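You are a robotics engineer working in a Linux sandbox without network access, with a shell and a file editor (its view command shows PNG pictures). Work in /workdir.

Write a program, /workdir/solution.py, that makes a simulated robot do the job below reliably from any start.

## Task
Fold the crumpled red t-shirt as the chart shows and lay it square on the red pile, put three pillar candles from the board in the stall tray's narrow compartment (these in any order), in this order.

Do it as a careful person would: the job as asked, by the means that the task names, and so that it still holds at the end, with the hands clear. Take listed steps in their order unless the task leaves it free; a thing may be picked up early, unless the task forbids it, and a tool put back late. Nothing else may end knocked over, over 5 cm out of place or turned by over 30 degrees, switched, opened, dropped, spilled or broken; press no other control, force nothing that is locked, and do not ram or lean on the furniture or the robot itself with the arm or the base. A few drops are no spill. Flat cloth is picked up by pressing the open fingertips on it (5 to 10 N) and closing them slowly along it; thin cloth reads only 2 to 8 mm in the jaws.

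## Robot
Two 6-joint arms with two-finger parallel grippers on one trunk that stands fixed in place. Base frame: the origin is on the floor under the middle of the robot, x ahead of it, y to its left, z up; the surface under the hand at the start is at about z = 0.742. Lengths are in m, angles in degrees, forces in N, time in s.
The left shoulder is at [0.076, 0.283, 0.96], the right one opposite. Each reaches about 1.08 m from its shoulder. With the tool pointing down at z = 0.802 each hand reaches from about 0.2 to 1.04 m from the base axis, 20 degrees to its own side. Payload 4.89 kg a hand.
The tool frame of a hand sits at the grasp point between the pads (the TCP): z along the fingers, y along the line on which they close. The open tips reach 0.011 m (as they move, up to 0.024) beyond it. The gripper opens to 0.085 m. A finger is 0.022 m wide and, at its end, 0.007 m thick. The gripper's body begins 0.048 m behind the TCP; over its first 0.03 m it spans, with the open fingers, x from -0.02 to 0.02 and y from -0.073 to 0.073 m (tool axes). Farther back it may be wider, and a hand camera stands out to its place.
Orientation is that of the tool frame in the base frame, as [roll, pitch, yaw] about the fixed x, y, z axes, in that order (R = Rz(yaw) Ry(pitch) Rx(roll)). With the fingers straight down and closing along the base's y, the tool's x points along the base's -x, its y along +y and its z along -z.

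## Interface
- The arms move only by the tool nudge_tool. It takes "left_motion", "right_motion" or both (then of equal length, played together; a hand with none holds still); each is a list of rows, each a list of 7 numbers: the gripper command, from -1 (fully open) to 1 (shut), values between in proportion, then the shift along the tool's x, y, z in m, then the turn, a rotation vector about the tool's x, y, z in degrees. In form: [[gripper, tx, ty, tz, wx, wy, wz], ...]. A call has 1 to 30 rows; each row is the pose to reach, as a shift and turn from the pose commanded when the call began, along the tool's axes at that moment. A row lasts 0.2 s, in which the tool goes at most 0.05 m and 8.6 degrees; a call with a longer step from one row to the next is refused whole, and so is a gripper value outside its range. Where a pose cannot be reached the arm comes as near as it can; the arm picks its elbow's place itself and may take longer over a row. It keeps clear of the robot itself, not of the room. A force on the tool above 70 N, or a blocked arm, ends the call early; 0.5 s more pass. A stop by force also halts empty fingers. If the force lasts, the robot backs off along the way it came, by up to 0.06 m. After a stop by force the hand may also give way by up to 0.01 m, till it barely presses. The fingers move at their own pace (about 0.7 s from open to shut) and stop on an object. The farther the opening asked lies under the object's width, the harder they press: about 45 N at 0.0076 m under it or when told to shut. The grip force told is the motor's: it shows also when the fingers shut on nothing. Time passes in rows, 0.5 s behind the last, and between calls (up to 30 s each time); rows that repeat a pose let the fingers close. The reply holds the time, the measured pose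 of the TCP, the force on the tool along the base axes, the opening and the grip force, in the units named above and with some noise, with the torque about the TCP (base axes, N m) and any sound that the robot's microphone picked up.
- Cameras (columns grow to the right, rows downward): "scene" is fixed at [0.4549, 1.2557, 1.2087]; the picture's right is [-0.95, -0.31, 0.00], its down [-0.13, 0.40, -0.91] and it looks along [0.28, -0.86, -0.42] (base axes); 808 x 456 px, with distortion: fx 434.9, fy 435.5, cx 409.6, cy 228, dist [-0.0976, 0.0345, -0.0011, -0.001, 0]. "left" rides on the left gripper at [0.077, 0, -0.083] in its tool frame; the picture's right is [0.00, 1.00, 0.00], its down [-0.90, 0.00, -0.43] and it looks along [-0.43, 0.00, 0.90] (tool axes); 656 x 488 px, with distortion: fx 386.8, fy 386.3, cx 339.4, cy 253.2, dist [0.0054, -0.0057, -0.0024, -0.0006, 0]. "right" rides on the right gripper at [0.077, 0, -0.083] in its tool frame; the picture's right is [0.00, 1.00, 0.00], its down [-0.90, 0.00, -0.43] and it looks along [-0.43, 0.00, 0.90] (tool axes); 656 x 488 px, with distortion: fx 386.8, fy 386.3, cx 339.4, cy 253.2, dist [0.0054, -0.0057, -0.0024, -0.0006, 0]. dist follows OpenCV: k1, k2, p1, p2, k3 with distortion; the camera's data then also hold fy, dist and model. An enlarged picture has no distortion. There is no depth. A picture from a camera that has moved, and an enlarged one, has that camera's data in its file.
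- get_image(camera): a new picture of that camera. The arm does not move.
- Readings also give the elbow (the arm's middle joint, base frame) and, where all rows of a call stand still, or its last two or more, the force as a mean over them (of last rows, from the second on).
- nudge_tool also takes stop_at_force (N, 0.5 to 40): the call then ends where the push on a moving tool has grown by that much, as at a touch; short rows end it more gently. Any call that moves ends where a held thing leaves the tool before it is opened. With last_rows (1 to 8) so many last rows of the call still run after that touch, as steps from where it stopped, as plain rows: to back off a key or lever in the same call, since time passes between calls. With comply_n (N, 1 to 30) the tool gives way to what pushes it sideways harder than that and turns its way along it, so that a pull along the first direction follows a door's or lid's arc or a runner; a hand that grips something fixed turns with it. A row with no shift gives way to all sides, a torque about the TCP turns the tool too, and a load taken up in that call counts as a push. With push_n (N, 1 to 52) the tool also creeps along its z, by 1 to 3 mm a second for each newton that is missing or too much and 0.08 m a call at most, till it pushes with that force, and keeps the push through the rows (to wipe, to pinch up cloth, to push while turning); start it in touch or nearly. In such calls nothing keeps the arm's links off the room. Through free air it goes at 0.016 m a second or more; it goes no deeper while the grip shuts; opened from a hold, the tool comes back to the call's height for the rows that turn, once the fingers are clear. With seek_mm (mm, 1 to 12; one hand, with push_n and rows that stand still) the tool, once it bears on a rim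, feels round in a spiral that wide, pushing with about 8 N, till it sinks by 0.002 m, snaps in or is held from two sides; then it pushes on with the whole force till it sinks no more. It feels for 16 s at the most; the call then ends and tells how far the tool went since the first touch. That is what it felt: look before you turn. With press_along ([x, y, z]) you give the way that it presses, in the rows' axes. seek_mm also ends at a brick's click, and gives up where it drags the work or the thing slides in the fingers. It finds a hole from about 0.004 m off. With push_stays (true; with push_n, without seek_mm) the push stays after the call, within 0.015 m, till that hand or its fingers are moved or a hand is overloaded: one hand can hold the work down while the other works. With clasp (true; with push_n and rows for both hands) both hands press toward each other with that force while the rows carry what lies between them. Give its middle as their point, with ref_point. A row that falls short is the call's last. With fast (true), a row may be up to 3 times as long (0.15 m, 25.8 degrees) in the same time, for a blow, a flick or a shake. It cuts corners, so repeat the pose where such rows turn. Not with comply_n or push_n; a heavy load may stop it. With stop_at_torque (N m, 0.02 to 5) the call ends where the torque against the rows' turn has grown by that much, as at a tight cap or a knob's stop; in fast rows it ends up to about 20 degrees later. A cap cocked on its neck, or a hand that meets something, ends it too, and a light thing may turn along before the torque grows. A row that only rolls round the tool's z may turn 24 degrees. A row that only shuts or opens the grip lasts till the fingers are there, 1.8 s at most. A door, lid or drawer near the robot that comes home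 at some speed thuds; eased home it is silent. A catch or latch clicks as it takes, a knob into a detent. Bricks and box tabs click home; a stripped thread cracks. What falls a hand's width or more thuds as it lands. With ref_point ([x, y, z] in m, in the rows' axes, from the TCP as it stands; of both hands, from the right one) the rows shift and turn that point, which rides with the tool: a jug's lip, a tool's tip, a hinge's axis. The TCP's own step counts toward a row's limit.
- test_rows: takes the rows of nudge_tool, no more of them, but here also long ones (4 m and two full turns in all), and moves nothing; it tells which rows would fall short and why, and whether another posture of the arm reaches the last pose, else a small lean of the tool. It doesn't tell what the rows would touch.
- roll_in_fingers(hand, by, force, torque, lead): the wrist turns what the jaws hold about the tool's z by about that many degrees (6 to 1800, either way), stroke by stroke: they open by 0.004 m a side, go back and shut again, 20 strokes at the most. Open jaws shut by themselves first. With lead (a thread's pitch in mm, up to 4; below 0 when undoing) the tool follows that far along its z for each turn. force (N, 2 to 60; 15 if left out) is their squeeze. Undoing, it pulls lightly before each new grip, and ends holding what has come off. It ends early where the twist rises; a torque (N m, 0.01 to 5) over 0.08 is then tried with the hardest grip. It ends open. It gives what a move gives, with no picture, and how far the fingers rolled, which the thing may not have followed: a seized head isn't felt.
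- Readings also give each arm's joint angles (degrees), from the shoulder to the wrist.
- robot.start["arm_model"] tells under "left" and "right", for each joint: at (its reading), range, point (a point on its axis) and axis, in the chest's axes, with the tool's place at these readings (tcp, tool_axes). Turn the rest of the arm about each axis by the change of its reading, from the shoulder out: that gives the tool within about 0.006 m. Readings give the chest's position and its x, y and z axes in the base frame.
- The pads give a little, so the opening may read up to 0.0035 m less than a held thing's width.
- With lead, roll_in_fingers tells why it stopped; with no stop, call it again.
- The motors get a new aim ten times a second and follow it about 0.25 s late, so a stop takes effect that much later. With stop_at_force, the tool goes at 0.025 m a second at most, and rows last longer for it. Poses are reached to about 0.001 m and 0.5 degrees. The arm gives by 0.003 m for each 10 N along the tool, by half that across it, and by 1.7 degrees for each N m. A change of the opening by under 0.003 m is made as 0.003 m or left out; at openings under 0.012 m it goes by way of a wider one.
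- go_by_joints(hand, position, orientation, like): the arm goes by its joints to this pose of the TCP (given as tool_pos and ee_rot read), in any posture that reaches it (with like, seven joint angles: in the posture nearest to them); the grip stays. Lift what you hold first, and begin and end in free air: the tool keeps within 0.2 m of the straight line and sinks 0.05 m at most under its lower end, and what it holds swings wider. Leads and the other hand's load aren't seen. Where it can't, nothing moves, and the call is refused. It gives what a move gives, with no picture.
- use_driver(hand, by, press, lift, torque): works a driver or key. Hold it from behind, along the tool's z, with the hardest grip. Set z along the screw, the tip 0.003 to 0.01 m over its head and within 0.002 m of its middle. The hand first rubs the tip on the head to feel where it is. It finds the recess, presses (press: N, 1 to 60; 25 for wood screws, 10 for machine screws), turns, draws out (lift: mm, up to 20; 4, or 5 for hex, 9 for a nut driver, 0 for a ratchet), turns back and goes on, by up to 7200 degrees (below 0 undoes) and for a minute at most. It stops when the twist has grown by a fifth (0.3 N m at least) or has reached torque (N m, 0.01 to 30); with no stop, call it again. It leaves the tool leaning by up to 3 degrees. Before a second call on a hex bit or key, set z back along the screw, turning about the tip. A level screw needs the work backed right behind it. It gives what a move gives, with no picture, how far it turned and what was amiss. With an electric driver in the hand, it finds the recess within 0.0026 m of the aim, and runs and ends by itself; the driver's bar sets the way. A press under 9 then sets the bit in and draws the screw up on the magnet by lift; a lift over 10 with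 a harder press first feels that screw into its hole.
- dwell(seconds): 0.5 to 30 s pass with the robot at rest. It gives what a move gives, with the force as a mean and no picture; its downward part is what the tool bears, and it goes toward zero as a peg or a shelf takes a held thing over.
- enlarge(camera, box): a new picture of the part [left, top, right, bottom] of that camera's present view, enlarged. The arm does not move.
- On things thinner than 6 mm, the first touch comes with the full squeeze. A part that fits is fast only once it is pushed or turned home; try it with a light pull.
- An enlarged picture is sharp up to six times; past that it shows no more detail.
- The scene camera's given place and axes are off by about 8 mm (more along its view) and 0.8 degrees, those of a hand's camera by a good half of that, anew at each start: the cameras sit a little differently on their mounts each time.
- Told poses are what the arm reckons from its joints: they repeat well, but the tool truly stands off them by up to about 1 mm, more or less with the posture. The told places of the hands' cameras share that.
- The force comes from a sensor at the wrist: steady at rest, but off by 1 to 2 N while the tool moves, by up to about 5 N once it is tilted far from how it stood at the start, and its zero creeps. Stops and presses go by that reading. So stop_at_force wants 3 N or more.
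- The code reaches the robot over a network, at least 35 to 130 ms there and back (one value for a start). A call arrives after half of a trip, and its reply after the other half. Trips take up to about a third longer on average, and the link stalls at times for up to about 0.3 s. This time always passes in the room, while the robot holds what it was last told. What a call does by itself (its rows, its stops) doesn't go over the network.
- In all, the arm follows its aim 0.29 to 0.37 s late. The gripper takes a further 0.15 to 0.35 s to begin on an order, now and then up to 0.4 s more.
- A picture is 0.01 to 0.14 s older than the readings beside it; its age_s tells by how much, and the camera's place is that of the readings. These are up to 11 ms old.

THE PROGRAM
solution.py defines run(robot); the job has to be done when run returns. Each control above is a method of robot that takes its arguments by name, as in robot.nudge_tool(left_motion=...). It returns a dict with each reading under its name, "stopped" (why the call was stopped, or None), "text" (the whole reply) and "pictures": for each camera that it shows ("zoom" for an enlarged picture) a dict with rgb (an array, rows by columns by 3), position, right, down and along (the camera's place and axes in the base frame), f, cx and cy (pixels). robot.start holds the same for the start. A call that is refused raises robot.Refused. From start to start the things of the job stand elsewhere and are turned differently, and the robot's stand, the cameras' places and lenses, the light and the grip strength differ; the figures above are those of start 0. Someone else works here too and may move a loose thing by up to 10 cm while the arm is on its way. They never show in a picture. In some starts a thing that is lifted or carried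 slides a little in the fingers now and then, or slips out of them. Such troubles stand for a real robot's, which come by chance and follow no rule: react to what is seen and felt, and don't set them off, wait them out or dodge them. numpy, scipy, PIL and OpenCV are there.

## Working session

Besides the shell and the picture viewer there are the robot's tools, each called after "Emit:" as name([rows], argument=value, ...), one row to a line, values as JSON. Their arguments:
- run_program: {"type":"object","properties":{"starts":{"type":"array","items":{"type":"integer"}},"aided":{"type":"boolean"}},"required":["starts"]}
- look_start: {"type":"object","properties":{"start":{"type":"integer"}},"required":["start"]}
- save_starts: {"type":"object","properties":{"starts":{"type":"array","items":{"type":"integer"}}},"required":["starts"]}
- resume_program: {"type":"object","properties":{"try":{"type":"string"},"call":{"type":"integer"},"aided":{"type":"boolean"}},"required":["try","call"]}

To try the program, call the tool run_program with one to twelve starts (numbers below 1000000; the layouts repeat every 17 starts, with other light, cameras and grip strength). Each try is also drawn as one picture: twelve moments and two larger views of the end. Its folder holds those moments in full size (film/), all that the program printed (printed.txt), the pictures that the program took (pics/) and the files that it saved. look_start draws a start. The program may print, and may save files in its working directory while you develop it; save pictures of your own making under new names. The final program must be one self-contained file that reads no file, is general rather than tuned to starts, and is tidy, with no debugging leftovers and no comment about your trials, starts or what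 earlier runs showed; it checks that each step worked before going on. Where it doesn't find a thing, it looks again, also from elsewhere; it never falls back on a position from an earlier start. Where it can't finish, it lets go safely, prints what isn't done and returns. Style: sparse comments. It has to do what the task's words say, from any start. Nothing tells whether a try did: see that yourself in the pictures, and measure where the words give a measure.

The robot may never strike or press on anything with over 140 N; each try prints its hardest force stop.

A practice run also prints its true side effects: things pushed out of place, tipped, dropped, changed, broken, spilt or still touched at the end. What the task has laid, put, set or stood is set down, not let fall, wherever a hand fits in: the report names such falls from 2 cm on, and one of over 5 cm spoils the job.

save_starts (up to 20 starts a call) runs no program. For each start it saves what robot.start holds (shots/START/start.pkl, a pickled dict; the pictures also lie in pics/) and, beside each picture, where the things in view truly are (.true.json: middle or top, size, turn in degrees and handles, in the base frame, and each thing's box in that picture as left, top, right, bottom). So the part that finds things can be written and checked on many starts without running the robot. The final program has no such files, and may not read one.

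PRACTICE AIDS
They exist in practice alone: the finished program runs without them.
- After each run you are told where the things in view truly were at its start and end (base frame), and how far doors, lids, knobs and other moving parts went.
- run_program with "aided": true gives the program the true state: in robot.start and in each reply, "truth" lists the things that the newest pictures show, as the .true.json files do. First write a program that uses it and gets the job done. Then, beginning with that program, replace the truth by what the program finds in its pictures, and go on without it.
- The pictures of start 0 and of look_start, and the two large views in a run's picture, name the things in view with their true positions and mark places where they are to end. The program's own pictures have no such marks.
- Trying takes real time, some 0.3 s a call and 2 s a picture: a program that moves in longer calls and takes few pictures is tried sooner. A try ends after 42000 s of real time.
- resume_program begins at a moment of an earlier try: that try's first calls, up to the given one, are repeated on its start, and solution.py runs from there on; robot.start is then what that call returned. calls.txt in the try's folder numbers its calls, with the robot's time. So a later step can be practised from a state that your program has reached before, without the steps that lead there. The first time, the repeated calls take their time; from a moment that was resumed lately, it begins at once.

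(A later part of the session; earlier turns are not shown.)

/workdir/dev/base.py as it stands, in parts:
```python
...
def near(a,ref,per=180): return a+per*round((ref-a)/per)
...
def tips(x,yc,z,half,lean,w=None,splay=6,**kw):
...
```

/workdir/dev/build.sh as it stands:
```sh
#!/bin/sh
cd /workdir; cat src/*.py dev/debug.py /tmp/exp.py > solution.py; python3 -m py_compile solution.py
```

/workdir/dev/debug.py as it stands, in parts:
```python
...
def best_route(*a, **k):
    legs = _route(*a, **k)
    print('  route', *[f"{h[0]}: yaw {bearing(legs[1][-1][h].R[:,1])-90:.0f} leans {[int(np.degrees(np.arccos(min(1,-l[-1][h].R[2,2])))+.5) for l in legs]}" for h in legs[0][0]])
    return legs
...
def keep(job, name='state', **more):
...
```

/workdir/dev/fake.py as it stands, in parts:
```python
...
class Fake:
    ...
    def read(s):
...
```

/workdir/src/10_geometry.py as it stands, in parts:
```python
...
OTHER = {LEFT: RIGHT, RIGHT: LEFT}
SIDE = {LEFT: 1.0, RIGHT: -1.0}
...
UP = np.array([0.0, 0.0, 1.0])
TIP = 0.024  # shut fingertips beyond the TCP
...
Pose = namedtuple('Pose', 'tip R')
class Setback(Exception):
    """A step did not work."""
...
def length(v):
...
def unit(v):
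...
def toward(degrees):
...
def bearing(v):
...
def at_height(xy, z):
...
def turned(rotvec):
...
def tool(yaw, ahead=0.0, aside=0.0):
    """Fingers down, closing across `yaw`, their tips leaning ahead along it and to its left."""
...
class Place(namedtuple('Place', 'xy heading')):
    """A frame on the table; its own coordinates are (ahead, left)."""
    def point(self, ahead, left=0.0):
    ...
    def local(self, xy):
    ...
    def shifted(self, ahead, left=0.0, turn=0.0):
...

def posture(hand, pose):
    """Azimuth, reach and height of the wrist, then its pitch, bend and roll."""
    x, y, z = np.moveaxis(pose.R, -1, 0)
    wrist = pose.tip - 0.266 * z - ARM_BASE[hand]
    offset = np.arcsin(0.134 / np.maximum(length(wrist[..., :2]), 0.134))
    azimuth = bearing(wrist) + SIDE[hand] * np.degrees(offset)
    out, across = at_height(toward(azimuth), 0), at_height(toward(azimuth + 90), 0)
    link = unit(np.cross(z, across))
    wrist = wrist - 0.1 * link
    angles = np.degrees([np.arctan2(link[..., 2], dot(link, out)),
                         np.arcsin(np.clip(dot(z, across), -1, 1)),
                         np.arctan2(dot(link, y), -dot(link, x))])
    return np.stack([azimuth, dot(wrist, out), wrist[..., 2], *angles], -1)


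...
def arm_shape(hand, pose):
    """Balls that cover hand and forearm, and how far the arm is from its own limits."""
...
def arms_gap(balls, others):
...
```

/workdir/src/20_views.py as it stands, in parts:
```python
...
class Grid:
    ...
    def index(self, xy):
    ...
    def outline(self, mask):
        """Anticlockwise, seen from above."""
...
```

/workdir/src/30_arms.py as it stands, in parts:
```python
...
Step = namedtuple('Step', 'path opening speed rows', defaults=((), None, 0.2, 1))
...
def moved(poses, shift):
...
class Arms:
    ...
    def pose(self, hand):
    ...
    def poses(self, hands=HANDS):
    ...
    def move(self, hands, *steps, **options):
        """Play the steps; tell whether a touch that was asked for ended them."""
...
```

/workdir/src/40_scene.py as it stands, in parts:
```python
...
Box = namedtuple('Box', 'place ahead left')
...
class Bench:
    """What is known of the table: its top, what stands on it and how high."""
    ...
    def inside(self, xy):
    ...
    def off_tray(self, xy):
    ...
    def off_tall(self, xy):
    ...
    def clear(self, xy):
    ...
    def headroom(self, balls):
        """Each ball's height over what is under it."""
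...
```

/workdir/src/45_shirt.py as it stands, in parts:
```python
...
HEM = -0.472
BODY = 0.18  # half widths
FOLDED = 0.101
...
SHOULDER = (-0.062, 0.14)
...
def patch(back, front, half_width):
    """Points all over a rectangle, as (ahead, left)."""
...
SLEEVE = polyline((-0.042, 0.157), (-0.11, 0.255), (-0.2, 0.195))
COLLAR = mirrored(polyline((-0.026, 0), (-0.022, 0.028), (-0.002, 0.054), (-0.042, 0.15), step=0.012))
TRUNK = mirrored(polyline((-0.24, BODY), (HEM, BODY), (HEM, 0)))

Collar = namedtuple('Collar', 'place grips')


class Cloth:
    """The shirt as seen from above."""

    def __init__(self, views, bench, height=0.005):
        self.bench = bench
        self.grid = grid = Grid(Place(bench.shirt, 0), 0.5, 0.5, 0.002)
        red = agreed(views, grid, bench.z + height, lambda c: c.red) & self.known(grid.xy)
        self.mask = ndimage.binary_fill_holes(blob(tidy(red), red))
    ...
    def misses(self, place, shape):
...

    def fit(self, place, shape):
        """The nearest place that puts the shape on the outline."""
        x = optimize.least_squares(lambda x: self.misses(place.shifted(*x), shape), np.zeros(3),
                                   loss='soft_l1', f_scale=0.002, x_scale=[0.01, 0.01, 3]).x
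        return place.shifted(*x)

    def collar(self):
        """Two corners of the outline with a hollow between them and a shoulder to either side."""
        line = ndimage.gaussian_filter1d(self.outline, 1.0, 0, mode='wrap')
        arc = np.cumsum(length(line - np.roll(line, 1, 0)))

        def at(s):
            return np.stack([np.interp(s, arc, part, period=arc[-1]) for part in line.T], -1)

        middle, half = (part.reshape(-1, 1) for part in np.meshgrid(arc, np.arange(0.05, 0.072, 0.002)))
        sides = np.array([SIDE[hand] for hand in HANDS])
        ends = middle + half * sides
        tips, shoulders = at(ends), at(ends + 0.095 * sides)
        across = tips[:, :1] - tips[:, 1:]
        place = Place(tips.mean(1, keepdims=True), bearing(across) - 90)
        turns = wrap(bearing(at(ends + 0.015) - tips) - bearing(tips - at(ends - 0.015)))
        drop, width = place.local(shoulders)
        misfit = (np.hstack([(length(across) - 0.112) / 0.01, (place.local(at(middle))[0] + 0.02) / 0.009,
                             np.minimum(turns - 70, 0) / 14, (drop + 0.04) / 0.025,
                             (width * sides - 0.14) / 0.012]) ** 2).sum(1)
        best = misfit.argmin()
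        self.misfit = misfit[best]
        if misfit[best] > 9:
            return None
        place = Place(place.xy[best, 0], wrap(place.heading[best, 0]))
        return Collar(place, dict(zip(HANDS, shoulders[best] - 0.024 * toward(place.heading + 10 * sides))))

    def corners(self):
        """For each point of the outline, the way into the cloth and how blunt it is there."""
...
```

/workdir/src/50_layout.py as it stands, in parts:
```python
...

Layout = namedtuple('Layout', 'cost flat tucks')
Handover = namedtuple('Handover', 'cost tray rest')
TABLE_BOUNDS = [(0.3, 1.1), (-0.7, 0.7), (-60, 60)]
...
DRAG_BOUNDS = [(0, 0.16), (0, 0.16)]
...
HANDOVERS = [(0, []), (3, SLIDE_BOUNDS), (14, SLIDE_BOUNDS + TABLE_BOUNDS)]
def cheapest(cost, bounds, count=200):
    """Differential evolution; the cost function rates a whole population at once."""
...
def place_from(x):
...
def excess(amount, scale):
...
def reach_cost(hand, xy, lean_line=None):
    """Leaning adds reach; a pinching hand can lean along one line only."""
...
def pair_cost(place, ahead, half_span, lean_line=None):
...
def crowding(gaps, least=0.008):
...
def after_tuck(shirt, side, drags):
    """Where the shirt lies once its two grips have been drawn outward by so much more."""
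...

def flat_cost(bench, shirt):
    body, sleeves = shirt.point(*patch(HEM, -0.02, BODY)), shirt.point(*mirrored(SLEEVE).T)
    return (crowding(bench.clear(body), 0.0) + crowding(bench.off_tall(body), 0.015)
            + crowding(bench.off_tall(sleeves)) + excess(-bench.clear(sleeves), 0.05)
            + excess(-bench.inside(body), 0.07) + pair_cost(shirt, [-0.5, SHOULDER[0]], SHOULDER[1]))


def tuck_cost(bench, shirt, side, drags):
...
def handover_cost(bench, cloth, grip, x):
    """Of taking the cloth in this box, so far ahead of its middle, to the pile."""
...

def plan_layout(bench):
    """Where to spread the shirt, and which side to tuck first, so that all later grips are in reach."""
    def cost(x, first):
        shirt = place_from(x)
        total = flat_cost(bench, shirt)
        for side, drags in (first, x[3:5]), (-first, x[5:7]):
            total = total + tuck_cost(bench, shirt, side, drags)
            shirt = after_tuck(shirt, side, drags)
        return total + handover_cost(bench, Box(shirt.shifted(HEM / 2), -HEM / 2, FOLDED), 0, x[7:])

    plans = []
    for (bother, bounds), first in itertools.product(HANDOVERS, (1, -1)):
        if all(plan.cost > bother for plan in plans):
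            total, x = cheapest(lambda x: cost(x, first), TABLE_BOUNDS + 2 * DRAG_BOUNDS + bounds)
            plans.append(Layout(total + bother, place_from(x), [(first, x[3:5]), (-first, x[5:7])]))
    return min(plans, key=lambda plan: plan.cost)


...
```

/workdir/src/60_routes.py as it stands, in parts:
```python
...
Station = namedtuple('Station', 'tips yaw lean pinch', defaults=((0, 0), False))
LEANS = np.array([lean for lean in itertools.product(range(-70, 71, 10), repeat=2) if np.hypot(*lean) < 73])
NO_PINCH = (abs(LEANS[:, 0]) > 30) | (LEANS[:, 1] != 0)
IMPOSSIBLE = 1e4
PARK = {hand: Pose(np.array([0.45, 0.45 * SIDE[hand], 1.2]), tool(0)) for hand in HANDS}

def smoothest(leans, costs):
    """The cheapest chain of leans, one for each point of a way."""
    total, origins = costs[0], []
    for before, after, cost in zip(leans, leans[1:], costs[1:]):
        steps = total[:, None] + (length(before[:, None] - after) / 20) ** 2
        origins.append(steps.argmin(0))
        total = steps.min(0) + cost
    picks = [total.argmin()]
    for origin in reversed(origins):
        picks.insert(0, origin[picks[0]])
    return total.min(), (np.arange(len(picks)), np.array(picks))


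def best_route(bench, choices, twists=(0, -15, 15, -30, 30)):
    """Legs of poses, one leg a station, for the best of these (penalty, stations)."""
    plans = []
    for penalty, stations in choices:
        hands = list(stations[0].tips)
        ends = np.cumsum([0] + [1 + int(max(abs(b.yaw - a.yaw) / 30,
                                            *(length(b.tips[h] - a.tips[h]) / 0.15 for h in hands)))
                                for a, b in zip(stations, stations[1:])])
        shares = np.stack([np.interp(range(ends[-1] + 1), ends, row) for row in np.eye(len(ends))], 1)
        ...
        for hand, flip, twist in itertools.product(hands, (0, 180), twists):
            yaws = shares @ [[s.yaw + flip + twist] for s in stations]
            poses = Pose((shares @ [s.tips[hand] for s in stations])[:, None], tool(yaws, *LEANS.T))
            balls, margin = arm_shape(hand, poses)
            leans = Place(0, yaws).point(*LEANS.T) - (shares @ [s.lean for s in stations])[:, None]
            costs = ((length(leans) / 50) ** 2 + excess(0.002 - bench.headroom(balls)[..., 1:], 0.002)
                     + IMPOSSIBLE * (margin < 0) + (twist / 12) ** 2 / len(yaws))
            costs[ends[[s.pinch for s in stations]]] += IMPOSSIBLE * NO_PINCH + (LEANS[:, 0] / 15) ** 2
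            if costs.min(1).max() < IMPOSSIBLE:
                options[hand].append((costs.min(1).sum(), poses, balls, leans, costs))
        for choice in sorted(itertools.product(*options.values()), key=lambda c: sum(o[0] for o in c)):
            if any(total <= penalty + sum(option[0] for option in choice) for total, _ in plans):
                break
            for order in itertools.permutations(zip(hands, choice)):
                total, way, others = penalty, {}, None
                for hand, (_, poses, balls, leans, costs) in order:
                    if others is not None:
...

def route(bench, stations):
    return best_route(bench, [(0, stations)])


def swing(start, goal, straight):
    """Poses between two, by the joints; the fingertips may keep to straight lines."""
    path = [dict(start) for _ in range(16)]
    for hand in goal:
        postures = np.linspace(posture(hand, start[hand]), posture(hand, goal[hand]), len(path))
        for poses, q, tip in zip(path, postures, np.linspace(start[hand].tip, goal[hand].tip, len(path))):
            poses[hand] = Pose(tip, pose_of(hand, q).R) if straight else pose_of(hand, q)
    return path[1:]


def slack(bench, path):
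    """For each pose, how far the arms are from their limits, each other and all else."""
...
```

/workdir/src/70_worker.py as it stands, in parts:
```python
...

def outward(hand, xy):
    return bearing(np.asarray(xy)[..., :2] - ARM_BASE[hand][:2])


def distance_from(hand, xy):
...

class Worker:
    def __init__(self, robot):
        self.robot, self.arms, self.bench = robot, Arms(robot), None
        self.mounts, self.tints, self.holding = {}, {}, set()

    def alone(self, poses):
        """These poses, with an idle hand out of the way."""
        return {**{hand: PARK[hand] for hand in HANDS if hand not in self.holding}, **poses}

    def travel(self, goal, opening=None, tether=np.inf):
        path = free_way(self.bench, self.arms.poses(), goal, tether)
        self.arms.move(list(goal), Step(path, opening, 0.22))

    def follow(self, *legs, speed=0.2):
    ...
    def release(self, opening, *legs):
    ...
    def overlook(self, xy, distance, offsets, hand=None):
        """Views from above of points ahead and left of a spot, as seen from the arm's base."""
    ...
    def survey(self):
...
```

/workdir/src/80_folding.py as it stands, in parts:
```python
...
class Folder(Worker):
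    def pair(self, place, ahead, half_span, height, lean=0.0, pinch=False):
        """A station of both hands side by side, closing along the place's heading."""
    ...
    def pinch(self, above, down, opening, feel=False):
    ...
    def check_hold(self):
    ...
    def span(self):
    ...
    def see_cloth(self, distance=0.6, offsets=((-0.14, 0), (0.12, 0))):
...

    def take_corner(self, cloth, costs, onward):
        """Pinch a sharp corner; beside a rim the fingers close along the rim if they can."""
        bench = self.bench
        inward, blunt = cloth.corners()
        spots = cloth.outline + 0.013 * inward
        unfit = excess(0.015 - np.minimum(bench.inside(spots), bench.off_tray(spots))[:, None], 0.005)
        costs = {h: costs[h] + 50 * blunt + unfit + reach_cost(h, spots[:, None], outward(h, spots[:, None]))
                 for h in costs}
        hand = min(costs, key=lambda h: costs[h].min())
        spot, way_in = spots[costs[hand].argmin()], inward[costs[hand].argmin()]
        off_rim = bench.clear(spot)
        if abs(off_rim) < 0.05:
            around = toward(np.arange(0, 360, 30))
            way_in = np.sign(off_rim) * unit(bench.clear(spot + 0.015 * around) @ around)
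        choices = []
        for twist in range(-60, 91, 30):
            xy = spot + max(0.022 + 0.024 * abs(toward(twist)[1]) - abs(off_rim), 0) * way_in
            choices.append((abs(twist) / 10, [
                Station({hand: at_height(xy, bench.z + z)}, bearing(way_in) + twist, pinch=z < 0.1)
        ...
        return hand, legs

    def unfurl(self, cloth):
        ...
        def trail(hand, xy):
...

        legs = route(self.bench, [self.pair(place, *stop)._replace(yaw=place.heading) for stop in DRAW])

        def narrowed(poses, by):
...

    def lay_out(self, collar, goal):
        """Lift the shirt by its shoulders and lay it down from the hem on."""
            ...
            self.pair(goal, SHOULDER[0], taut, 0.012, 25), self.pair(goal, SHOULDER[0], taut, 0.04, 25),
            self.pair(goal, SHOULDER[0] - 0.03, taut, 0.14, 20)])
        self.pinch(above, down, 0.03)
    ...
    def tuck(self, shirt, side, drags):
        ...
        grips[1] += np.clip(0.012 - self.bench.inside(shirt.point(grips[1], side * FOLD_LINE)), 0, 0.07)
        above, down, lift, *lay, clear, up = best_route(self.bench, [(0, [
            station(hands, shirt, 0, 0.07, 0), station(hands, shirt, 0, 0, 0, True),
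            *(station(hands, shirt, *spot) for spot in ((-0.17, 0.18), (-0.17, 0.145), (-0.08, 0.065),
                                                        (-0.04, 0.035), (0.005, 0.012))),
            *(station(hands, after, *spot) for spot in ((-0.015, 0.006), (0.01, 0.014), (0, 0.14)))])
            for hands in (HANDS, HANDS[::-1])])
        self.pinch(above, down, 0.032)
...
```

View /tmp/a.png

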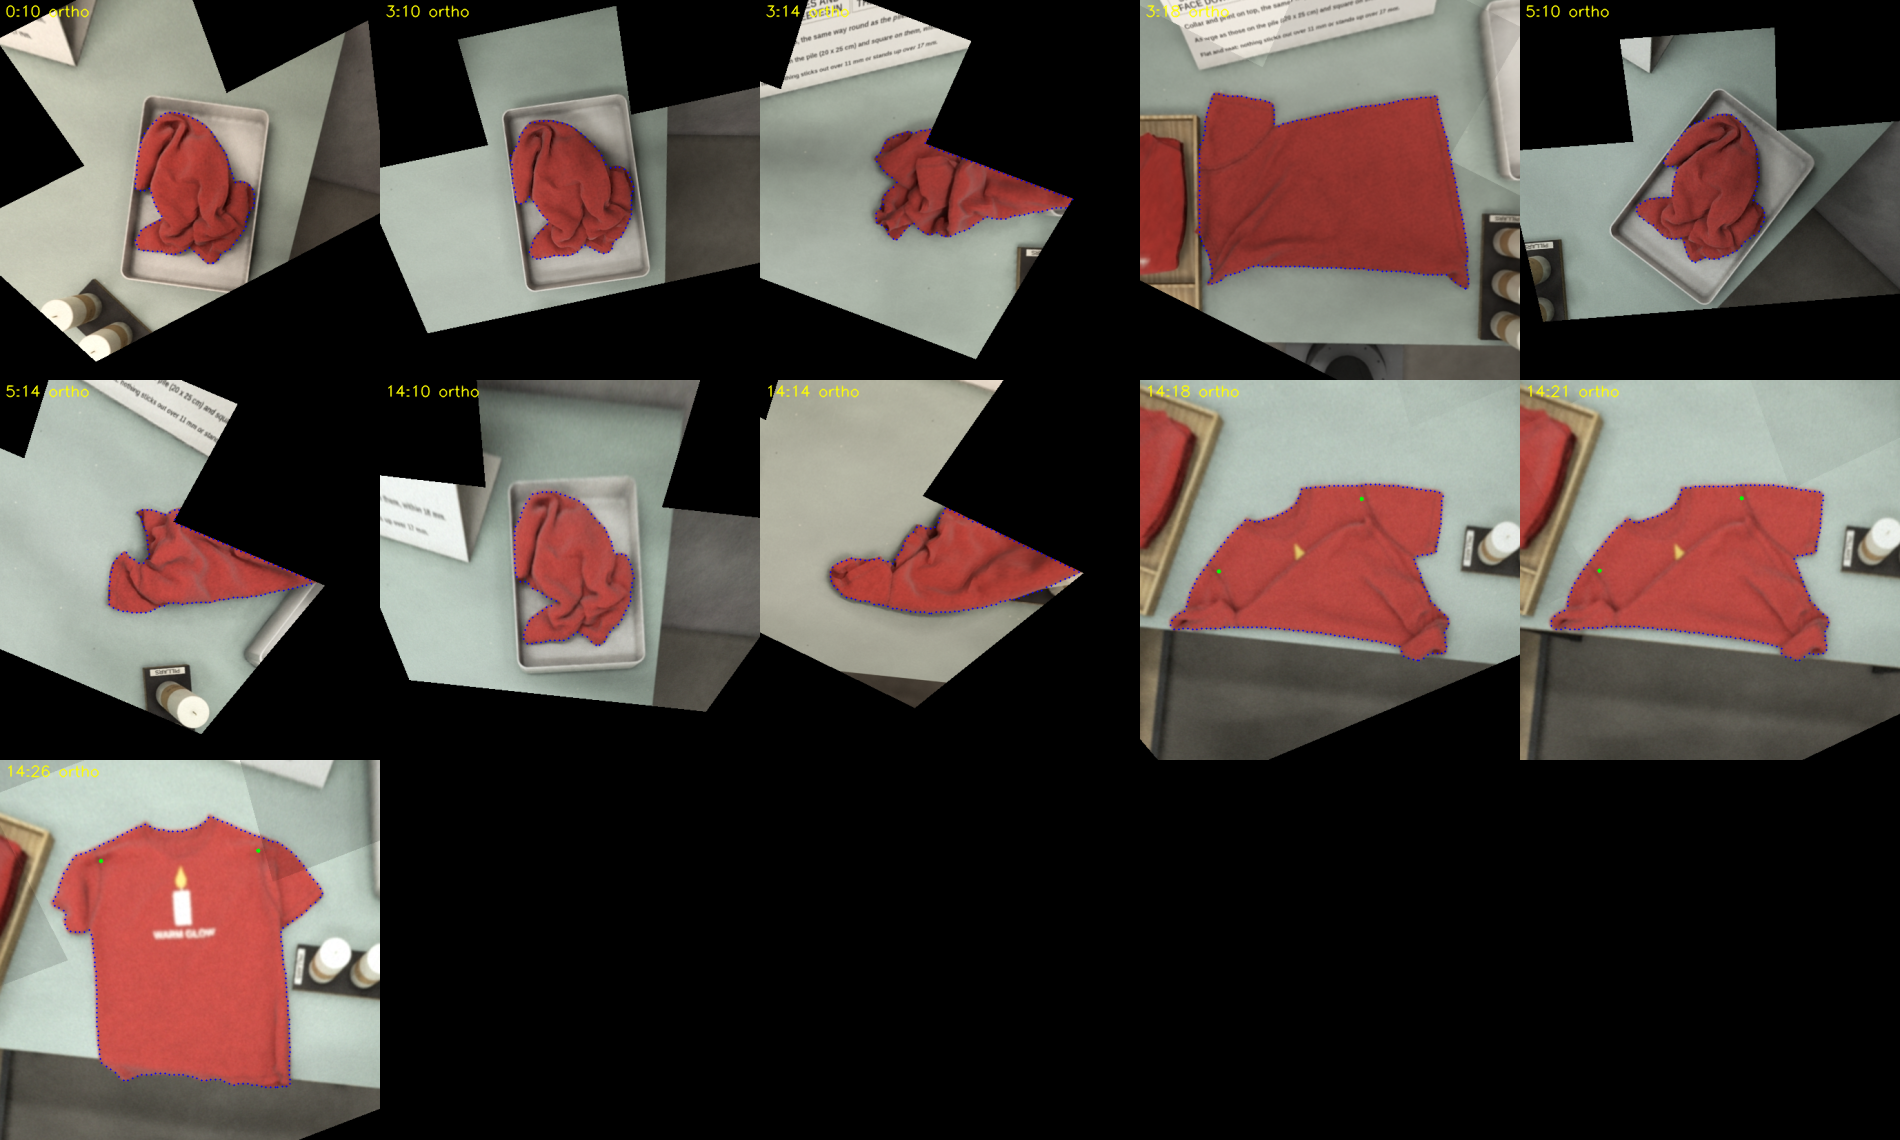

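```bash
cd /workdir && python3 - <<'EOF'
import re
p='src/50_layout.py'; s=open(p).read()
a=s.index('def plan_layout'); 
s=s[:a]+'''def plan_layout(bench, shirt=None, sides=(1, -1)):
    """Where to spread the shirt, unless it lies already, and how to tuck it so that all grips are in reach."""
    def cost(x, order):
        place = place_from(x)
        total = 0 if shirt else flat_cost(bench, place)
        for side, drags in zip(order, (x[3:5], x[5:7])):
            total = total + tuck_cost(bench, place, side, drags)
            place = after_tuck(place, side, drags)
        return total + handover_cost(bench, strip_box(place), 0, x[7:])

    plans = []
    spots = [(value, value) for value in (*shirt.xy, shirt.heading)] if shirt else TABLE_BOUNDS
    for (bother, bounds), order in itertools.product(HANDOVERS, itertools.permutations(sides)):
        if all(plan.cost > bother for plan in plans):
            total, x = cheapest(lambda x: cost(x, order), spots + 2 * DRAG_BOUNDS + bounds)
            plans.append(Layout(total + bother, place_from(x), order[0], x[3:5]))
    return min(plans, key=lambda plan: plan.cost)


# The way of the hand that trails the shirt: ahead of where its far end comes to lie, and height.
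TRAIL = [(-0.16, 0.68), (-0.14, 0.56), (0.04, 0.38), (0.28, 0.35)]
# Ahead, share of their span, height and lean of the hands that draw the hanging shirt onto the table.
DRAW = [(0, 1, 0.44, 25), (0, 1, 0.335, 25), (-0.2, 1, 0.115, 0), (-0.32, 0.8, 0.04, 0), (-0.32, 0.8, 0.18, 0)]
HIGH_REACH = 0.92


def plan_trail(bench, holder):
    def cost(x):
        place = place_from(x)
        end, lane = place.point(*patch(-0.07, 0.1, 0.08)), place.point(*patch(-0.22, 0.25, 0.1))
        return (0.3 * crowding(np.minimum(bench.clear(end), bench.inside(end)))
                + crowding(bench.off_tall(lane)) + excess(-bench.clear(lane), 0.06)
                + excess(-bench.inside(lane), 0.06) + excess(abs(place.heading - sideways), 50)
                + reach_cost(OTHER[holder], place.point([-0.05, 0.05])) + reach_cost(holder, place.point([0.28]))
                + excess(distance_from(holder, place.point([TRAIL[0][0]])) - HIGH_REACH, 0.01))

    sideways = 90 * SIDE[holder]
    total, x = cheapest(cost, TABLE_BOUNDS[:2] + [(sideways - 70, sideways + 70)])
    return total, place_from(x)


def plan_draw(bench):
    def cost(x):
        place = place_from(x)
        chest, bar = place.point(*patch(-0.25, 0.02, 0.17)), place.point(*patch(-0.3, -0.1, 0.24))
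        return (sum(pair_cost(place, [ahead], share * DIAGONAL / 2) for ahead, share, *_ in DRAW[1:4])
                + pair_cost(place, [-0.04], 0.06) + excess(abs(place.heading), 60)
                + 0.1 * crowding(bench.clear(chest)) + 0.3 * crowding(bench.off_tall(bar))
                + crowding(bench.off_tall(chest), 0.02) + excess(-bench.clear(bar), 0.06)
                + excess(0.03 - bench.inside(place.point(DRAW[-1][0], [-0.1, 0.1])), 0.02))

    return place_from(cheapest(cost, TABLE_BOUNDS)[1])
'''
s=s.replace("Layout = namedtuple('Layout', 'cost flat tucks')","Layout = namedtuple('Layout', 'cost flat side drags')")
s=s.replace('''def flat_cost(''','''def strip_box(shirt):
    return Box(shirt.shifted(HEM / 2), -HEM / 2, FOLDED)


def flat_cost(''')
open(p,'w').write(s)

p='src/45_shirt.py'; s=open(p).read()
s=s.replace("BODY = 0.18  # half widths","DIAGONAL = 0.56\nBODY = 0.18  # half widths")
open(p,'w').write(s)

p='src/70_worker.py'; s=open(p).read()
blk=s[s.index('def outward'):s.index('class Worker')]
s=s.replace(blk,'')
s=s.replace('''    def travel(self''','''    def route(self, *choices, twists=(0, -15, 15, -30, 30), penalties=itertools.repeat(0)):
        return best_route(self.bench, zip(penalties, choices), twists, self.arms.poses(self.holding))

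    def travel(self''')
open(p,'w').write(s)
p='src/10_geometry.py'; s=open(p).read()
s=s.replace('def posture(hand, pose):',blk+'def posture(hand, pose):')
open(p,'w').write(s)

p='src/60_routes.py'; s=open(p).read()
s=s.replace('def best_route(bench, choices, twists=(0, -15, 15, -30, 30)):','def best_route(bench, choices, twists, held):')
s=s.replace('''            if costs.min(1).max() < IMPOSSIBLE:''','''            if hand in held:
                costs[0] += 6 * (3 - (poses.R[0] * held[hand].R).sum((1, 2)))
            if costs.min(1).max() < IMPOSSIBLE:''')
s=s.replace('''def route(bench, stations):
    return best_route(bench, [(0, stations)])


''','')
open(p,'w').write(s)

p='src/80_folding.py'; s=open(p).read()
a=s.index('    def take_corner'); b=s.index('    def lay_out')
s=s[:a]+'''    def take_corner(self, cloth, costs):
        """Pinch a sharp corner; beside a rim the fingers close along the rim if they can."""
        bench = self.bench
        inward, blunt = cloth.corners()
        spots = cloth.outline + 0.013 * inward
        unfit = excess(0.015 - np.minimum(bench.inside(spots), bench.off_tray(spots))[:, None], 0.005)
        costs = {h: costs[h] + 50 * blunt + unfit + reach_cost(h, spots[:, None], outward(h, spots[:, None]))
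                 for h in costs}
        hand = min(costs, key=lambda h: costs[h].min())
        spot, way_in = spots[costs[hand].argmin()], inward[costs[hand].argmin()]
        off_rim = bench.clear(spot)
        if abs(off_rim) < 0.05:
            around = toward(np.arange(0, 360, 30))
            way_in = np.sign(off_rim) * unit(bench.clear(spot + 0.015 * around) @ around)
        twists, choices = np.arange(-60, 91, 30), []
        for twist in twists:
            xy = spot + max(0.022 + 0.024 * abs(toward(twist)[1]) - abs(off_rim), 0) * way_in
            choices.append([Station({hand: at_height(xy, bench.z + z)}, bearing(way_in) + twist, pinch=True)
                            for z in (0.06, 0.012)])
        above, down = self.route(*choices, twists=[0], penalties=abs(twists) / 10)
        self.pinch(above, [moved(down[-1], -0.015 * UP)], 0.04, feel=True)

    def trail(self, holder, place):
        """Let the shirt hang from one hand, then drag its lowest part straight on the table."""
        xy = self.arms.pose(holder).tip[:2]
        top = xy - max(distance_from(holder, xy) - HIGH_REACH, 0) * toward(outward(holder, xy))
        way = [(xy, 0.3), (top, TRAIL[0][1])] + [(place.point(ahead), z) for ahead, z in TRAIL]
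        first, lift, *drag = self.route([Station({holder: at_height(xy, self.bench.z + z)}, 0) for xy, z in way],
                                        twists=range(-60, 91, 30))
        self.travel(first[-1])
        self.follow(lift)
        self.check_hold()
        self.bench.shirt = place.xy
        self.follow(*drag)
        self.check_hold()

    def take_far_end(self, hand, place):
        end = place.xy
        for _ in range(3):
            cloth = Cloth(self.overlook(end, 0.42, [(-0.03, 0)], hand), self.bench)
            distances = length(cloth.outline - place.point(0.5))
            aim, end = end, cloth.outline[distances.argmax()]
            if length(end - aim) < 0.1:
                break
        self.take_corner(cloth, {hand: -400 * distances})

    def draw(self, place):
        """Stretch the shirt between the hands and draw what hangs from them onto the table."""
        def stations(span):
            return [self.pair(place, ahead, share * span / 2, height, lean)._replace(yaw=place.heading)
                    for ahead, share, height, lean in DRAW]

        bar, stretch, *_ = self.route(stations(self.span())[:1] + stations(DIAGONAL + 0.02))
        self.travel(bar[-1], tether=self.span() + 0.005)
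        self.arms.move(HANDS, Step(stretch, speed=0.025), stop_at_force=4)
        self.check_hold()
        self.bench.shirt = place.point(-0.17)
        *legs, up = self.route(stations(self.span() - 0.016))
        self.follow(*legs)
        self.release(0.05, up)

    def unfurl(self, cloth):
        """Take the shirt by two opposite ends; a hand that reaches across turns it over."""
        trails = {hand: plan_trail(self.bench, hand) for hand in HANDS}
        left = np.clip((cloth.outline - cloth.middle)[:, 1], -0.15, 0.15)
        self.take_corner(cloth, {h: trails[h][0] + 1500 * SIDE[h] * left ** 3 for h in HANDS})
        holder, = self.holding
        self.trail(holder, trails[holder][1])
        self.take_far_end(OTHER[holder], trails[holder][1])
        self.draw(plan_draw(self.bench))

'''+s[b:]
s=s.replace("route(self.bench, [\n            self.pair(start","self.route([\n            self.pair(start")
s=s.replace("self.pair(goal, SHOULDER[0] - 0.03, taut, 0.14, 20)])","self.pair(goal, SHOULDER[0] - 0.03, taut, 0.14, 20)], twists=range(-75, 91, 15))")
s=s.replace("best_route(self.bench, [(0, [\n","self.route(*([\n").replace("(0, 0.14)))])\n            for hands in (HANDS, HANDS[::-1])])","(0, 0.14)))]\n            for hands in (HANDS, HANDS[::-1])))")
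open(p,'w').write(s)
EOF
grep -n "route(" src/*.py; cat dev/layouts.py dev/plans.py dev/benches.py
```

```text
src/60_routes.py:26:def best_route(bench, choices, twists, held):
src/70_worker.py:24:    def route(self, *choices, twists=(0, -15, 15, -30, 30), penalties=itertools.repeat(0)):
src/70_worker.py:25:        return best_route(self.bench, zip(penalties, choices), twists, self.arms.poses(self.holding))
src/80_folding.py:58:        above, down = self.route(*choices, twists=[0], penalties=abs(twists) / 10)
src/80_folding.py:66:        first, lift, *drag = self.route([Station({holder: at_height(xy, self.bench.z + z)}, 0) for xy, z in way],
src/80_folding.py:91:        bar, stretch, *_ = self.route(stations(self.span())[:1] + stations(DIAGONAL + 0.02))
src/80_folding.py:96:        *legs, up = self.route(stations(self.span() - 0.016))
src/80_folding.py:115:        above, down, *lift, lower, lay, clear, up = self.route([
src/80_folding.py:136:        above, down, lift, *lay, clear, up = self.route(*([
exec(open('/workdir/dev/load.py').read())
B=pickle.load(open('/tmp/benches.pkl','rb')); ims=[]; PL={}
g=Grid(Place(np.array([0.75, 0.1]), 0), 0.55, 0.8, 0.0042)
def draw(im,pts,c): cv2.polylines(im,[np.int32(g.index(pts).T[:,::-1]*16)],True,c,1,cv2.LINE_AA,4)
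def rect(p,a0,a1,l): return p.point(np.array([a0,a0,a1,a1]),np.array([-l,l,l,-l]))
for k in map(int,sys.argv[1:] or B):
    b=Bench.__new__(Bench); b.__dict__=B[k]
    t0=time.time(); L=plan_layout(b); s=L.flat
    h=ROOM.sample(b.heights-b.z,g.xy); im=np.dstack([60*(b.inside(g.xy)>0)+np.sqrt(abs(h))*400]*3).clip(0,255).astype(np.uint8)
    for hd,c in((LEFT,(0,150,0)),(RIGHT,(0,100,255))):
        for R in(.927,1.03): im[abs(length(g.xy-ARM_BASE[hd][:2])-R)<.002]=c
    draw(im,rect(s,HEM,-.03,BODY),(255,0,0))
    for sg in(1,-1): draw(im,s.point(*(SLEEVE*(1,sg)).T),(255,0,0))
    parts=[float(flat_cost(b,s))]
    for side,d in L.tucks: parts.append(float(tuck_cost(b,s,side,d[:,None])));s=after_tuck(s,side,d)
    draw(im,rect(s,HEM,0,FOLDED),(255,255,0))
    H=plan_handover(b,Box(s.shifted(HEM/2),-HEM/2,FOLDED),0); PL[k]=(L,H)
    if H.tray is not None: draw(im,rect(H.tray,-TRAY_HALF[0],*TRAY_HALF),(0,255,255))
    if H.rest is not None: draw(im,rect(H.rest,-PACKET,PACKET,FOLDED),(255,0,255))
    print(k,'%.0fs cost %.1f'%(time.time()-t0,L.cost),np.round(parts+[H.cost],1),L.flat.xy.round(2),round(L.flat.heading),[(a,d.round(2).tolist()) for a,d in L.tucks],H.tray is not None,H.rest is not None)
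    ims.append(upright(im,k))
pickle.dump(PL,open('/tmp/plans.pkl','wb'))
sheet(ims,5)
import sys; sys.path.insert(0,'/workdir/dev')
from truth import *
from geo import *
import pickle
ims=[]
X0,X1,Y0,Y1,res=.0,1.45,-.75,1.15,.003
def px(p): return (int((Y1-p[1])/res),int((X1-p[0])/res))
for s in map(int,sys.argv[1:]):
    st=pickle.load(open(f'/workdir/shots/{s}/start.pkl','rb'))
    T=things(s); zt=T['pillar candle'][0]['foot_top_z'][0]-.009
    im=ortho(st['pictures']['scene'],zt,X0,X1,Y0,Y1,res)[:,:,::-1].copy()
    for k,v in T.items():
        for t in v:
            if 'size' in t:
                c=np.array(t.get('centre',t.get('top')))[:2]; a=np.radians(t['yaw']); R=np.array([[np.cos(a),-np.sin(a)],[np.sin(a),np.cos(a)]])
                P=[px(c+R@(np.array(q)*t['size'][:2]/2)) for q in((1,1),(1,-1),(-1,-1),(-1,1))]
                cv2.polylines(im,[np.array(P)],True,(0,255,255),1)
    for b,c in(((.06,.42),(0,255,0)),((.06,-.42),(255,128,0))):
        for r in(.05,.927,1.05): cv2.circle(im,px(b),int(r/res),c,1)
    cv2.putText(im,str(s),(5,25),0,.9,(255,255,255),2)
    ims.append(im)
while len(ims)%3: ims.append(im*0)
cv2.imwrite('/tmp/a.png',np.vstack([np.hstack(ims[j:j+3]) for j in range(0,len(ims),3)]))
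exec(open('/workdir/dev/load.py').read())
M=pickle.load(open('/tmp/mounts.pkl','rb')); ims=[]; B={}
for run in runs('036','037'):
    P=pics(run); T=truth(P); zt=T['pillar candle'][0]['foot_top_z'][0]-.009
    tint={h:table_tint([p for p in P if p['cam']==h]) for h in HANDS}
    V=[View(p,M[run][p['cam']],tint[p['cam']]) for p in P]
    b=Bench(V,zt); B[int(run.split('start')[-1])]=b.__dict__
pickle.dump(B,open('/tmp/benches.pkl','wb'))
```

```bash
cd /workdir && python3 - <<'EOF'
def sub(p,a,b):
    s=open(p).read(); assert a in s,(p,a); open(p,'w').write(s.replace(a,b))
def cut(p,a,b,new):
    s=open(p).read(); i=s.index(a); j=s.index(b,i) if b else len(s); open(p,'w').write(s[:i]+new+s[j:])
open('dev/ed.py','w').write('''def sub(p,a,b):
    import glob; p=glob.glob('/workdir/src/'+p+'*')[0] if '/' not in p else p
    s=open(p).read(); assert a in s,(p,a); open(p,'w').write(s.replace(a,b))
def cut(p,a,b,new):
    import glob; p=glob.glob('/workdir/src/'+p+'*')[0] if '/' not in p else p
    s=open(p).read(); i=s.index(a); j=s.index(b,i) if b else len(s); open(p,'w').write(s[:i]+new+s[j:])
''')
cut('src/80_folding.py','    def unfurl','    def lay_out','''    def unfurl(self, cloth, face_down=None):
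        """Take the shirt by two opposite ends; a hand that reaches across turns it over."""
        trails = {hand: plan_trail(self.bench, hand) for hand in HANDS}
        costs = {hand: trails[hand][0] for hand in HANDS}
        if face_down:
            costs = {h: costs[h] + 100 * (SIDE[h] * face_down.local(cloth.outline)[1] > -0.12) for h in HANDS}
        self.take_corner(cloth, costs)
        holder, = self.holding
        self.trail(holder, trails[holder][1])
        self.take_far_end(OTHER[holder], trails[holder][1])
        self.draw(plan_draw(self.bench))

''')
sub('src/45_shirt.py','''Collar = namedtuple('Collar', 'place grips')

''','''Collar = namedtuple('Collar', 'place grips')


def silhouette(tucked):
    points = np.concatenate([COLLAR, TRUNK, *(SLEEVE * (1, side) for side in tucked)])
    for side in tucked:
        points[side * points[:, 1] > FOLDED, 1] = side * FOLDED
    return points

''')
cut('src/45_shirt.py','    def fit(','    def collar','''    def flat(self, near, tucked=()):
        """The shirt's place, if its outline is that of a flat one with these sides tucked."""
        shape = silhouette(tucked)
        place = near.shifted(*optimize.least_squares(lambda x: self.misses(near.shifted(*x), shape), np.zeros(3),
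                                                     loss='soft_l1', f_scale=0.002, x_scale=[0.01, 0.01, 3]).x)
        return place if np.quantile(abs(self.misses(place, shape)), 0.8) < 0.02 else None

    def print_place(self, shirt):
        ahead, left = shirt.local(self.printed)
        points = self.printed[(abs(ahead - PRINT) < 0.1) & (abs(left) < 0.08)]
        if len(points) * self.grid.cell ** 2 < 0.001:
            return None
        middle = Place(points.mean(0), shirt.heading)
        ahead, left = middle.local(points[middle.local(points)[0] > 0].mean(0))
        return middle.shifted(0, 0, np.degrees(np.arctan2(left, ahead)))

''')
sub('src/45_shirt.py',"DIAGONAL = 0.56","PRINT = -0.15\nDIAGONAL = 0.56")
sub('dev/debug.py',"legs[1][-1][h].R[:,1]","legs[0][-1][h].R[:,1]")
EOF
cat > dev/fake.py <<'EOF'
exec(open('/workdir/dev/load.py').read())
class Fake:
    class Refused(Exception): pass
    def __init__(s):
        s.P=dict(PARK); s.t=0; s.start=s.read()
    def read(s):
        d={'stopped':None,'text':''}
        for h in HANDS:
            d[h+'_tool_pos']=s.P[h].tip-TIP*s.P[h].R[:,2]; d[h+'_ee_rot']=Rotation.from_matrix(s.P[h].R).as_euler('xyz',degrees=True); d[h+'_gripper_width']=getattr(s,'w',.004)
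        return d
    def nudge_tool(s,**kw):
        path=None
        for h in HANDS:
            if h+'_motion' in kw:
                rows=np.array(kw[h+'_motion']); p,R=s.P[h]; tcp=p-TIP*R[:,2]
                assert length(np.diff(np.vstack([[0,0,0],rows[:,1:4]]),axis=0)).max()<.05
                path=path or [dict(s.P) for _ in rows]
                for st,r in zip(path,rows):
                    R1=R@turned(r[4:]); st[h]=Pose(tcp+R@r[1:4]+TIP*R1[:,2],R1)
        s.P=path[-1]; s.t+=.2*len(path)+.5
        m=slack(None,path).min()
        if m<-.004: print('   SLACK %.3f'%m,sys._getframe(2).f_code.co_name,sys._getframe(3).f_code.co_name)
        return s.read()
_route=best_route
def best_route(*a,**k):
    t0=time.time(); legs=_route(*a,**k)
    if 'V' in os.environ: print('  ',sys._getframe(2).f_code.co_name,'%.1fs'%(time.time()-t0),*[f"{h[0]}: {legs[1][-1][h].tip[:2].round(2)} yaw {bearing(legs[1][-1][h].R[:,1])-90:.0f} leans {[int(np.degrees(np.arccos(min(1,-l[-1][h].R[2,2])))+.5) for l in legs]}" for h in legs[0][0]])
    return legs
B=pickle.load(open('/tmp/benches.pkl','rb'))
def bench(k):
    b=Bench.__new__(Bench); b.__dict__=dict(B[k]); return b
EOF
cat > /tmp/t1.py <<'EOF'
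exec(open('/workdir/dev/fake.py').read())
for k in map(int,sys.argv[1:] or B):
    b=bench(k); D=plan_draw(b)
    for h in HANDS:
        c,T=plan_trail(b,h); d=distance_from(h,b.shirt)
        print(k,h,'heap %.2f'%d,'cost %.1f'%c,T.xy.round(2),round(T.heading),'draw',D.xy.round(2),round(D.heading))
        f=Folder(Fake()); f.bench=b; f.look=lambda h:None
        try:
            xy=b.shirt-.06*toward(outward(h,b.shirt)) if d<1.08 else D.point(-.3)
            a,dn=f.route(*[[Station({h:at_height(xy,b.z+z)},y,pinch=True) for z in(.06,.012)] for y in range(0,180,30)],twists=[0]); f.pinch(a,dn,.04,True)
            f.trail(h,T); o=OTHER[h]
            f.overlook(T.xy,.42,[(-.03,0)],o)
            a,dn=f.route([Station({o:at_height(T.xy,b.z+z)},T.heading,pinch=True) for z in(.06,.012)]); f.pinch(a,dn,.04,True)
            f.draw(D)
        except Setback as e:
            import traceback; print('   FAIL',e,[x.name for x in traceback.extract_tb(e.__traceback__)])
        b.shirt=B[k]['shirt']
EOF
python3 /tmp/t1.py
```

```text
0 left heap 0.89 cost 1.4 [0.73 0.28] 111 draw [0.86 0.31] -19
0 right heap 0.87 cost 3.9 [0.67 0.28] -32 draw [0.86 0.31] -19
1 left heap 1.10 cost 0.0 [0.71 0.02] 90 draw [0.86 0.04] 6
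1 right heap 0.85 cost 0.0 [0.71 0.06] -90 draw [0.86 0.04] 6
2 left heap 1.36 cost 0.1 [ 0.68 -0.13] 78 draw [ 0.94 -0.12] 6
2 right heap 0.94 cost 0.1 [ 0.7  -0.11] -96 draw [ 0.94 -0.12] 6
3 left heap 1.01 cost 0.0 [0.72 0.06] 90 draw [0.79 0.1 ] 0
3 right heap 0.76 cost 0.0 [0.66 0.12] -90 draw [0.79 0.1 ] 0
4 left heap 0.99 cost 0.0 [0.67 0.03] 90 draw [0.86 0.06] 3
4 right heap 0.72 cost 0.0 [0.67 0.06] -90 draw [0.86 0.06] 3
5 left heap 1.02 cost 0.0 [0.76 0.02] 90 draw [0.92 0.01] -1
5 right heap 0.65 cost 0.0 [0.74 0.03] -90 draw [0.92 0.01] -1
6 left heap 1.02 cost 0.0 [0.72 0.01] 90 draw [0.87 0.02] 1
6 right heap 0.66 cost 0.0 [0.71 0.05] -90 draw [0.87 0.02] 1
7 left heap 1.10 cost 0.0 [ 0.69 -0.03] 95 draw [0.85 0.01] 8
7 right heap 0.82 cost 0.0 [ 0.69 -0.  ] -85 draw [0.85 0.01] 8
8 left heap 0.83 cost 0.5 [0.5  0.38] 92 draw [0.74 0.31] -34
8 right heap 0.90 cost 2.5 [0.59 0.31] -39 draw [0.74 0.31] -34
   SLACK -0.021 follow trail
9 left heap 1.38 cost 0.4 [ 0.65 -0.17] 73 draw [ 0.9  -0.17] 10
9 right heap 0.89 cost 0.1 [ 0.69 -0.18] -87 draw [ 0.9  -0.17] 10
10 left heap 1.08 cost 0.0 [ 0.72 -0.02] 90 draw [ 0.89 -0.04] 3
10 right heap 0.68 cost 0.0 [ 0.76 -0.02] -90 draw [ 0.89 -0.04] 3
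11 left heap 1.00 cost 0.0 [0.63 0.02] 90 draw [0.85 0.03] 0
11 right heap 0.66 cost 0.0 [0.68 0.05] -90 draw [0.85 0.03] 0
12 left heap 1.01 cost 0.0 [0.45 0.07] 90 draw [0.76 0.06] 0
   SLACK -0.025 follow trail
12 right heap 0.66 cost 0.0 [0.62 0.03] -90 draw [0.76 0.06] 0
13 left heap 1.04 cost 0.0 [ 0.71 -0.  ] 90 draw [0.86 0.02] 1
13 right heap 0.73 cost 0.0 [0.7  0.03] -90 draw [0.86 0.02] 1
14 left heap 1.42 cost 0.1 [ 0.75 -0.05] 82 draw [ 0.99 -0.08] -6
14 right heap 1.05 cost 0.0 [ 0.78 -0.05] -89 draw [ 0.99 -0.08] -6
15 left heap 1.37 cost 0.8 [ 0.67 -0.12] 84 draw [ 0.92 -0.13] 19
15 right heap 0.95 cost 0.4 [ 0.72 -0.15] -83 draw [ 0.92 -0.13] 19
16 left heap 1.13 cost 0.0 [ 0.67 -0.01] 90 draw [0.79 0.01] 0
16 right heap 0.83 cost 0.0 [0.66 0.03] -90 draw [0.79 0.01] 0
```

```bash
cd /workdir && python3 - <<'EOF'
exec(open('dev/ed.py').read())
cut('60','def smoothest','def swing','''def smoothest(leans, costs, rigid):
    """The cheapest chain of leans, one for each point of a way; a rigid load keeps its lean."""
    total, origins = costs[0], []
    for before, after, cost in zip(leans, leans[1:], costs[1:]):
        change = IMPOSSIBLE * (1 - np.eye(len(LEANS))) if rigid else (length(before[:, None] - after) / 20) ** 2
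        origins.append((total[:, None] + change).argmin(0))
        total = (total[:, None] + change).min(0) + cost
    picks = [total.argmin()]
    for origin in reversed(origins):
        picks.insert(0, origin[picks[0]])
    return total.min(), (np.arange(len(picks)), np.array(picks))


def best_route(bench, choices, twists, held, rigid):
    """Legs of poses, one leg a station, for the best of these (penalty, stations)."""
    least, legs = 200, None
    for penalty, stations in sorted(choices, key=lambda choice: choice[0]):
        if penalty >= least:
            break
        hands = list(stations[0].tips)
        idle = [arm_shape(hand, held.get(hand, PARK[hand]))[0] for hand in HANDS if hand not in hands]
        ends = np.cumsum([0] + [1 + int(max(abs(b.yaw - a.yaw) / 30,
                                            *(length(b.tips[h] - a.tips[h]) / 0.15 for h in hands)))
                                for a, b in zip(stations, stations[1:])])
        shares = np.stack([np.interp(range(ends[-1] + 1), ends, row) for row in np.eye(len(ends))], 1)
        options = {hand: [] for hand in hands}
        for hand, flip, twist in itertools.product(hands, (0, 180), twists):
            yaws = shares @ [[s.yaw + flip + twist] for s in stations]
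            poses = Pose((shares @ [s.tips[hand] for s in stations])[:, None], tool(yaws, *LEANS.T))
            balls, margin = arm_shape(hand, poses)
            if margin.max(1).min() < 0:
                continue
            leans = Place(0, yaws).point(*LEANS.T) - (shares @ [s.lean for s in stations])[:, None]
            costs = ((length(leans) / 50) ** 2 + excess(0.002 - bench.headroom(balls)[..., 1:], 0.002)
                     + IMPOSSIBLE * (margin < 0) + (twist / 12) ** 2 / len(yaws))
            costs[ends[[s.pinch for s in stations]]] += IMPOSSIBLE * NO_PINCH + (LEANS[:, 0] / 15) ** 2
            if hand in held:
                costs[0] += 6 * (3 - (poses.R[0] * held[hand].R).sum((1, 2)))
            options[hand].append((costs.min(1).sum(), poses, balls, leans, costs))
        for choice in sorted(itertools.product(*options.values()), key=lambda c: sum(o[0] for o in c)):
            if penalty + sum(option[0] for option in choice) >= least:
                break
            for order in itertools.permutations(zip(hands, choice)):
                total, way, others = penalty, {}, idle
                for hand, (_, poses, balls, leans, costs) in order:
                    clashes = sum(arms_gap(balls, other) < 0.01 for other in others)
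                    cost, picks = smoothest(leans, costs + IMPOSSIBLE * clashes, rigid)
                    total, others = total + cost, [balls[picks][:, None]]
                    way[hand] = list(map(Pose, poses.tip[:, 0], poses.R[picks]))
                if total < least:
                    least, legs = total, [[{h: way[h][i + 1] for h in hands} for i in range(a, b)]
                                          for a, b in zip([-1, *ends], ends)]
    if legs is None:
        raise Setback('the arms found no way')
    return legs


''')
cut('70','    def route','    def travel','''    def route(self, *choices, twists=(0, -15, 15, -30, 30), penalties=itertools.repeat(0), rigid=False):
        return best_route(self.bench, zip(penalties, choices), twists, self.arms.poses(self.holding), rigid)

''')
cut('80','        trails = {hand','        if face_down','''        place, trails = plan_draw(self.bench), {hand: plan_trail(self.bench, hand) for hand in HANDS}
        costs = {hand: trails[hand][0] - 15 * SIDE[hand] * place.local(cloth.middle)[1] for hand in HANDS}
''')
sub('80','self.draw(plan_draw(self.bench))','self.draw(place)')
EOF
python3 /tmp/t1.py 0 8 12 15
cat > /tmp/exp.py <<'EOF'
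def main(robot):
    f=Folder(robot)
    f.survey(); print('z',f.bench.z, f.bench.stall)
    L=plan_layout(f.bench); print(L); keep(f)
    f.unfurl(f.see_cloth(.42,[(-.03,0)]))
    c=f.see_cloth().collar()
    if not c: return
    f.lay_out(c,L.flat)
    cl=f.see_cloth(); c=cl.collar(); p=cl.flat(c.place); print('flat',p,cl.misses(p or c.place,silhouette(())).round(3),cl.print_place(c.place))
EOF
sed -i 's/^def keep.*/def keep(job, name="state", **more):/' dev/debug.py; tail -8 dev/debug.py
```

```text
0 left heap 0.89 cost 1.4 [0.73 0.28] 111 draw [0.86 0.31] -19
0 right heap 0.87 cost 3.9 [0.67 0.28] -32 draw [0.86 0.31] -19
8 left heap 0.83 cost 0.5 [0.5  0.38] 92 draw [0.74 0.31] -34
8 right heap 0.90 cost 2.5 [0.59 0.31] -39 draw [0.74 0.31] -34
   FAIL the arms found no way ['<module>', 'trail', 'route', 'best_route', 'best_route']
12 left heap 1.01 cost 0.0 [0.45 0.07] 90 draw [0.76 0.06] 0
   SLACK -0.025 follow trail
12 right heap 0.66 cost 0.0 [0.62 0.03] -90 draw [0.76 0.06] 0
15 left heap 1.37 cost 0.8 [ 0.67 -0.12] 84 draw [ 0.92 -0.13] 19
15 right heap 0.95 cost 0.4 [ 0.72 -0.15] -83 draw [ 0.92 -0.13] 19
    SPY.save('ortho', rgb=im[::-1, ::-1].copy())
Cloth.__init__ = _cloth
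def keep(job, name="state", **more):
    pickle.dump(dict(bench=job.bench.__dict__, mounts=job.mounts, tints=job.tints, **more), open(name + '.pkl', 'wb'))
def run(robot):
    import traceback
    try: main(Spy(robot))
    except Exception: print('CRASH', traceback.format_exc())
```

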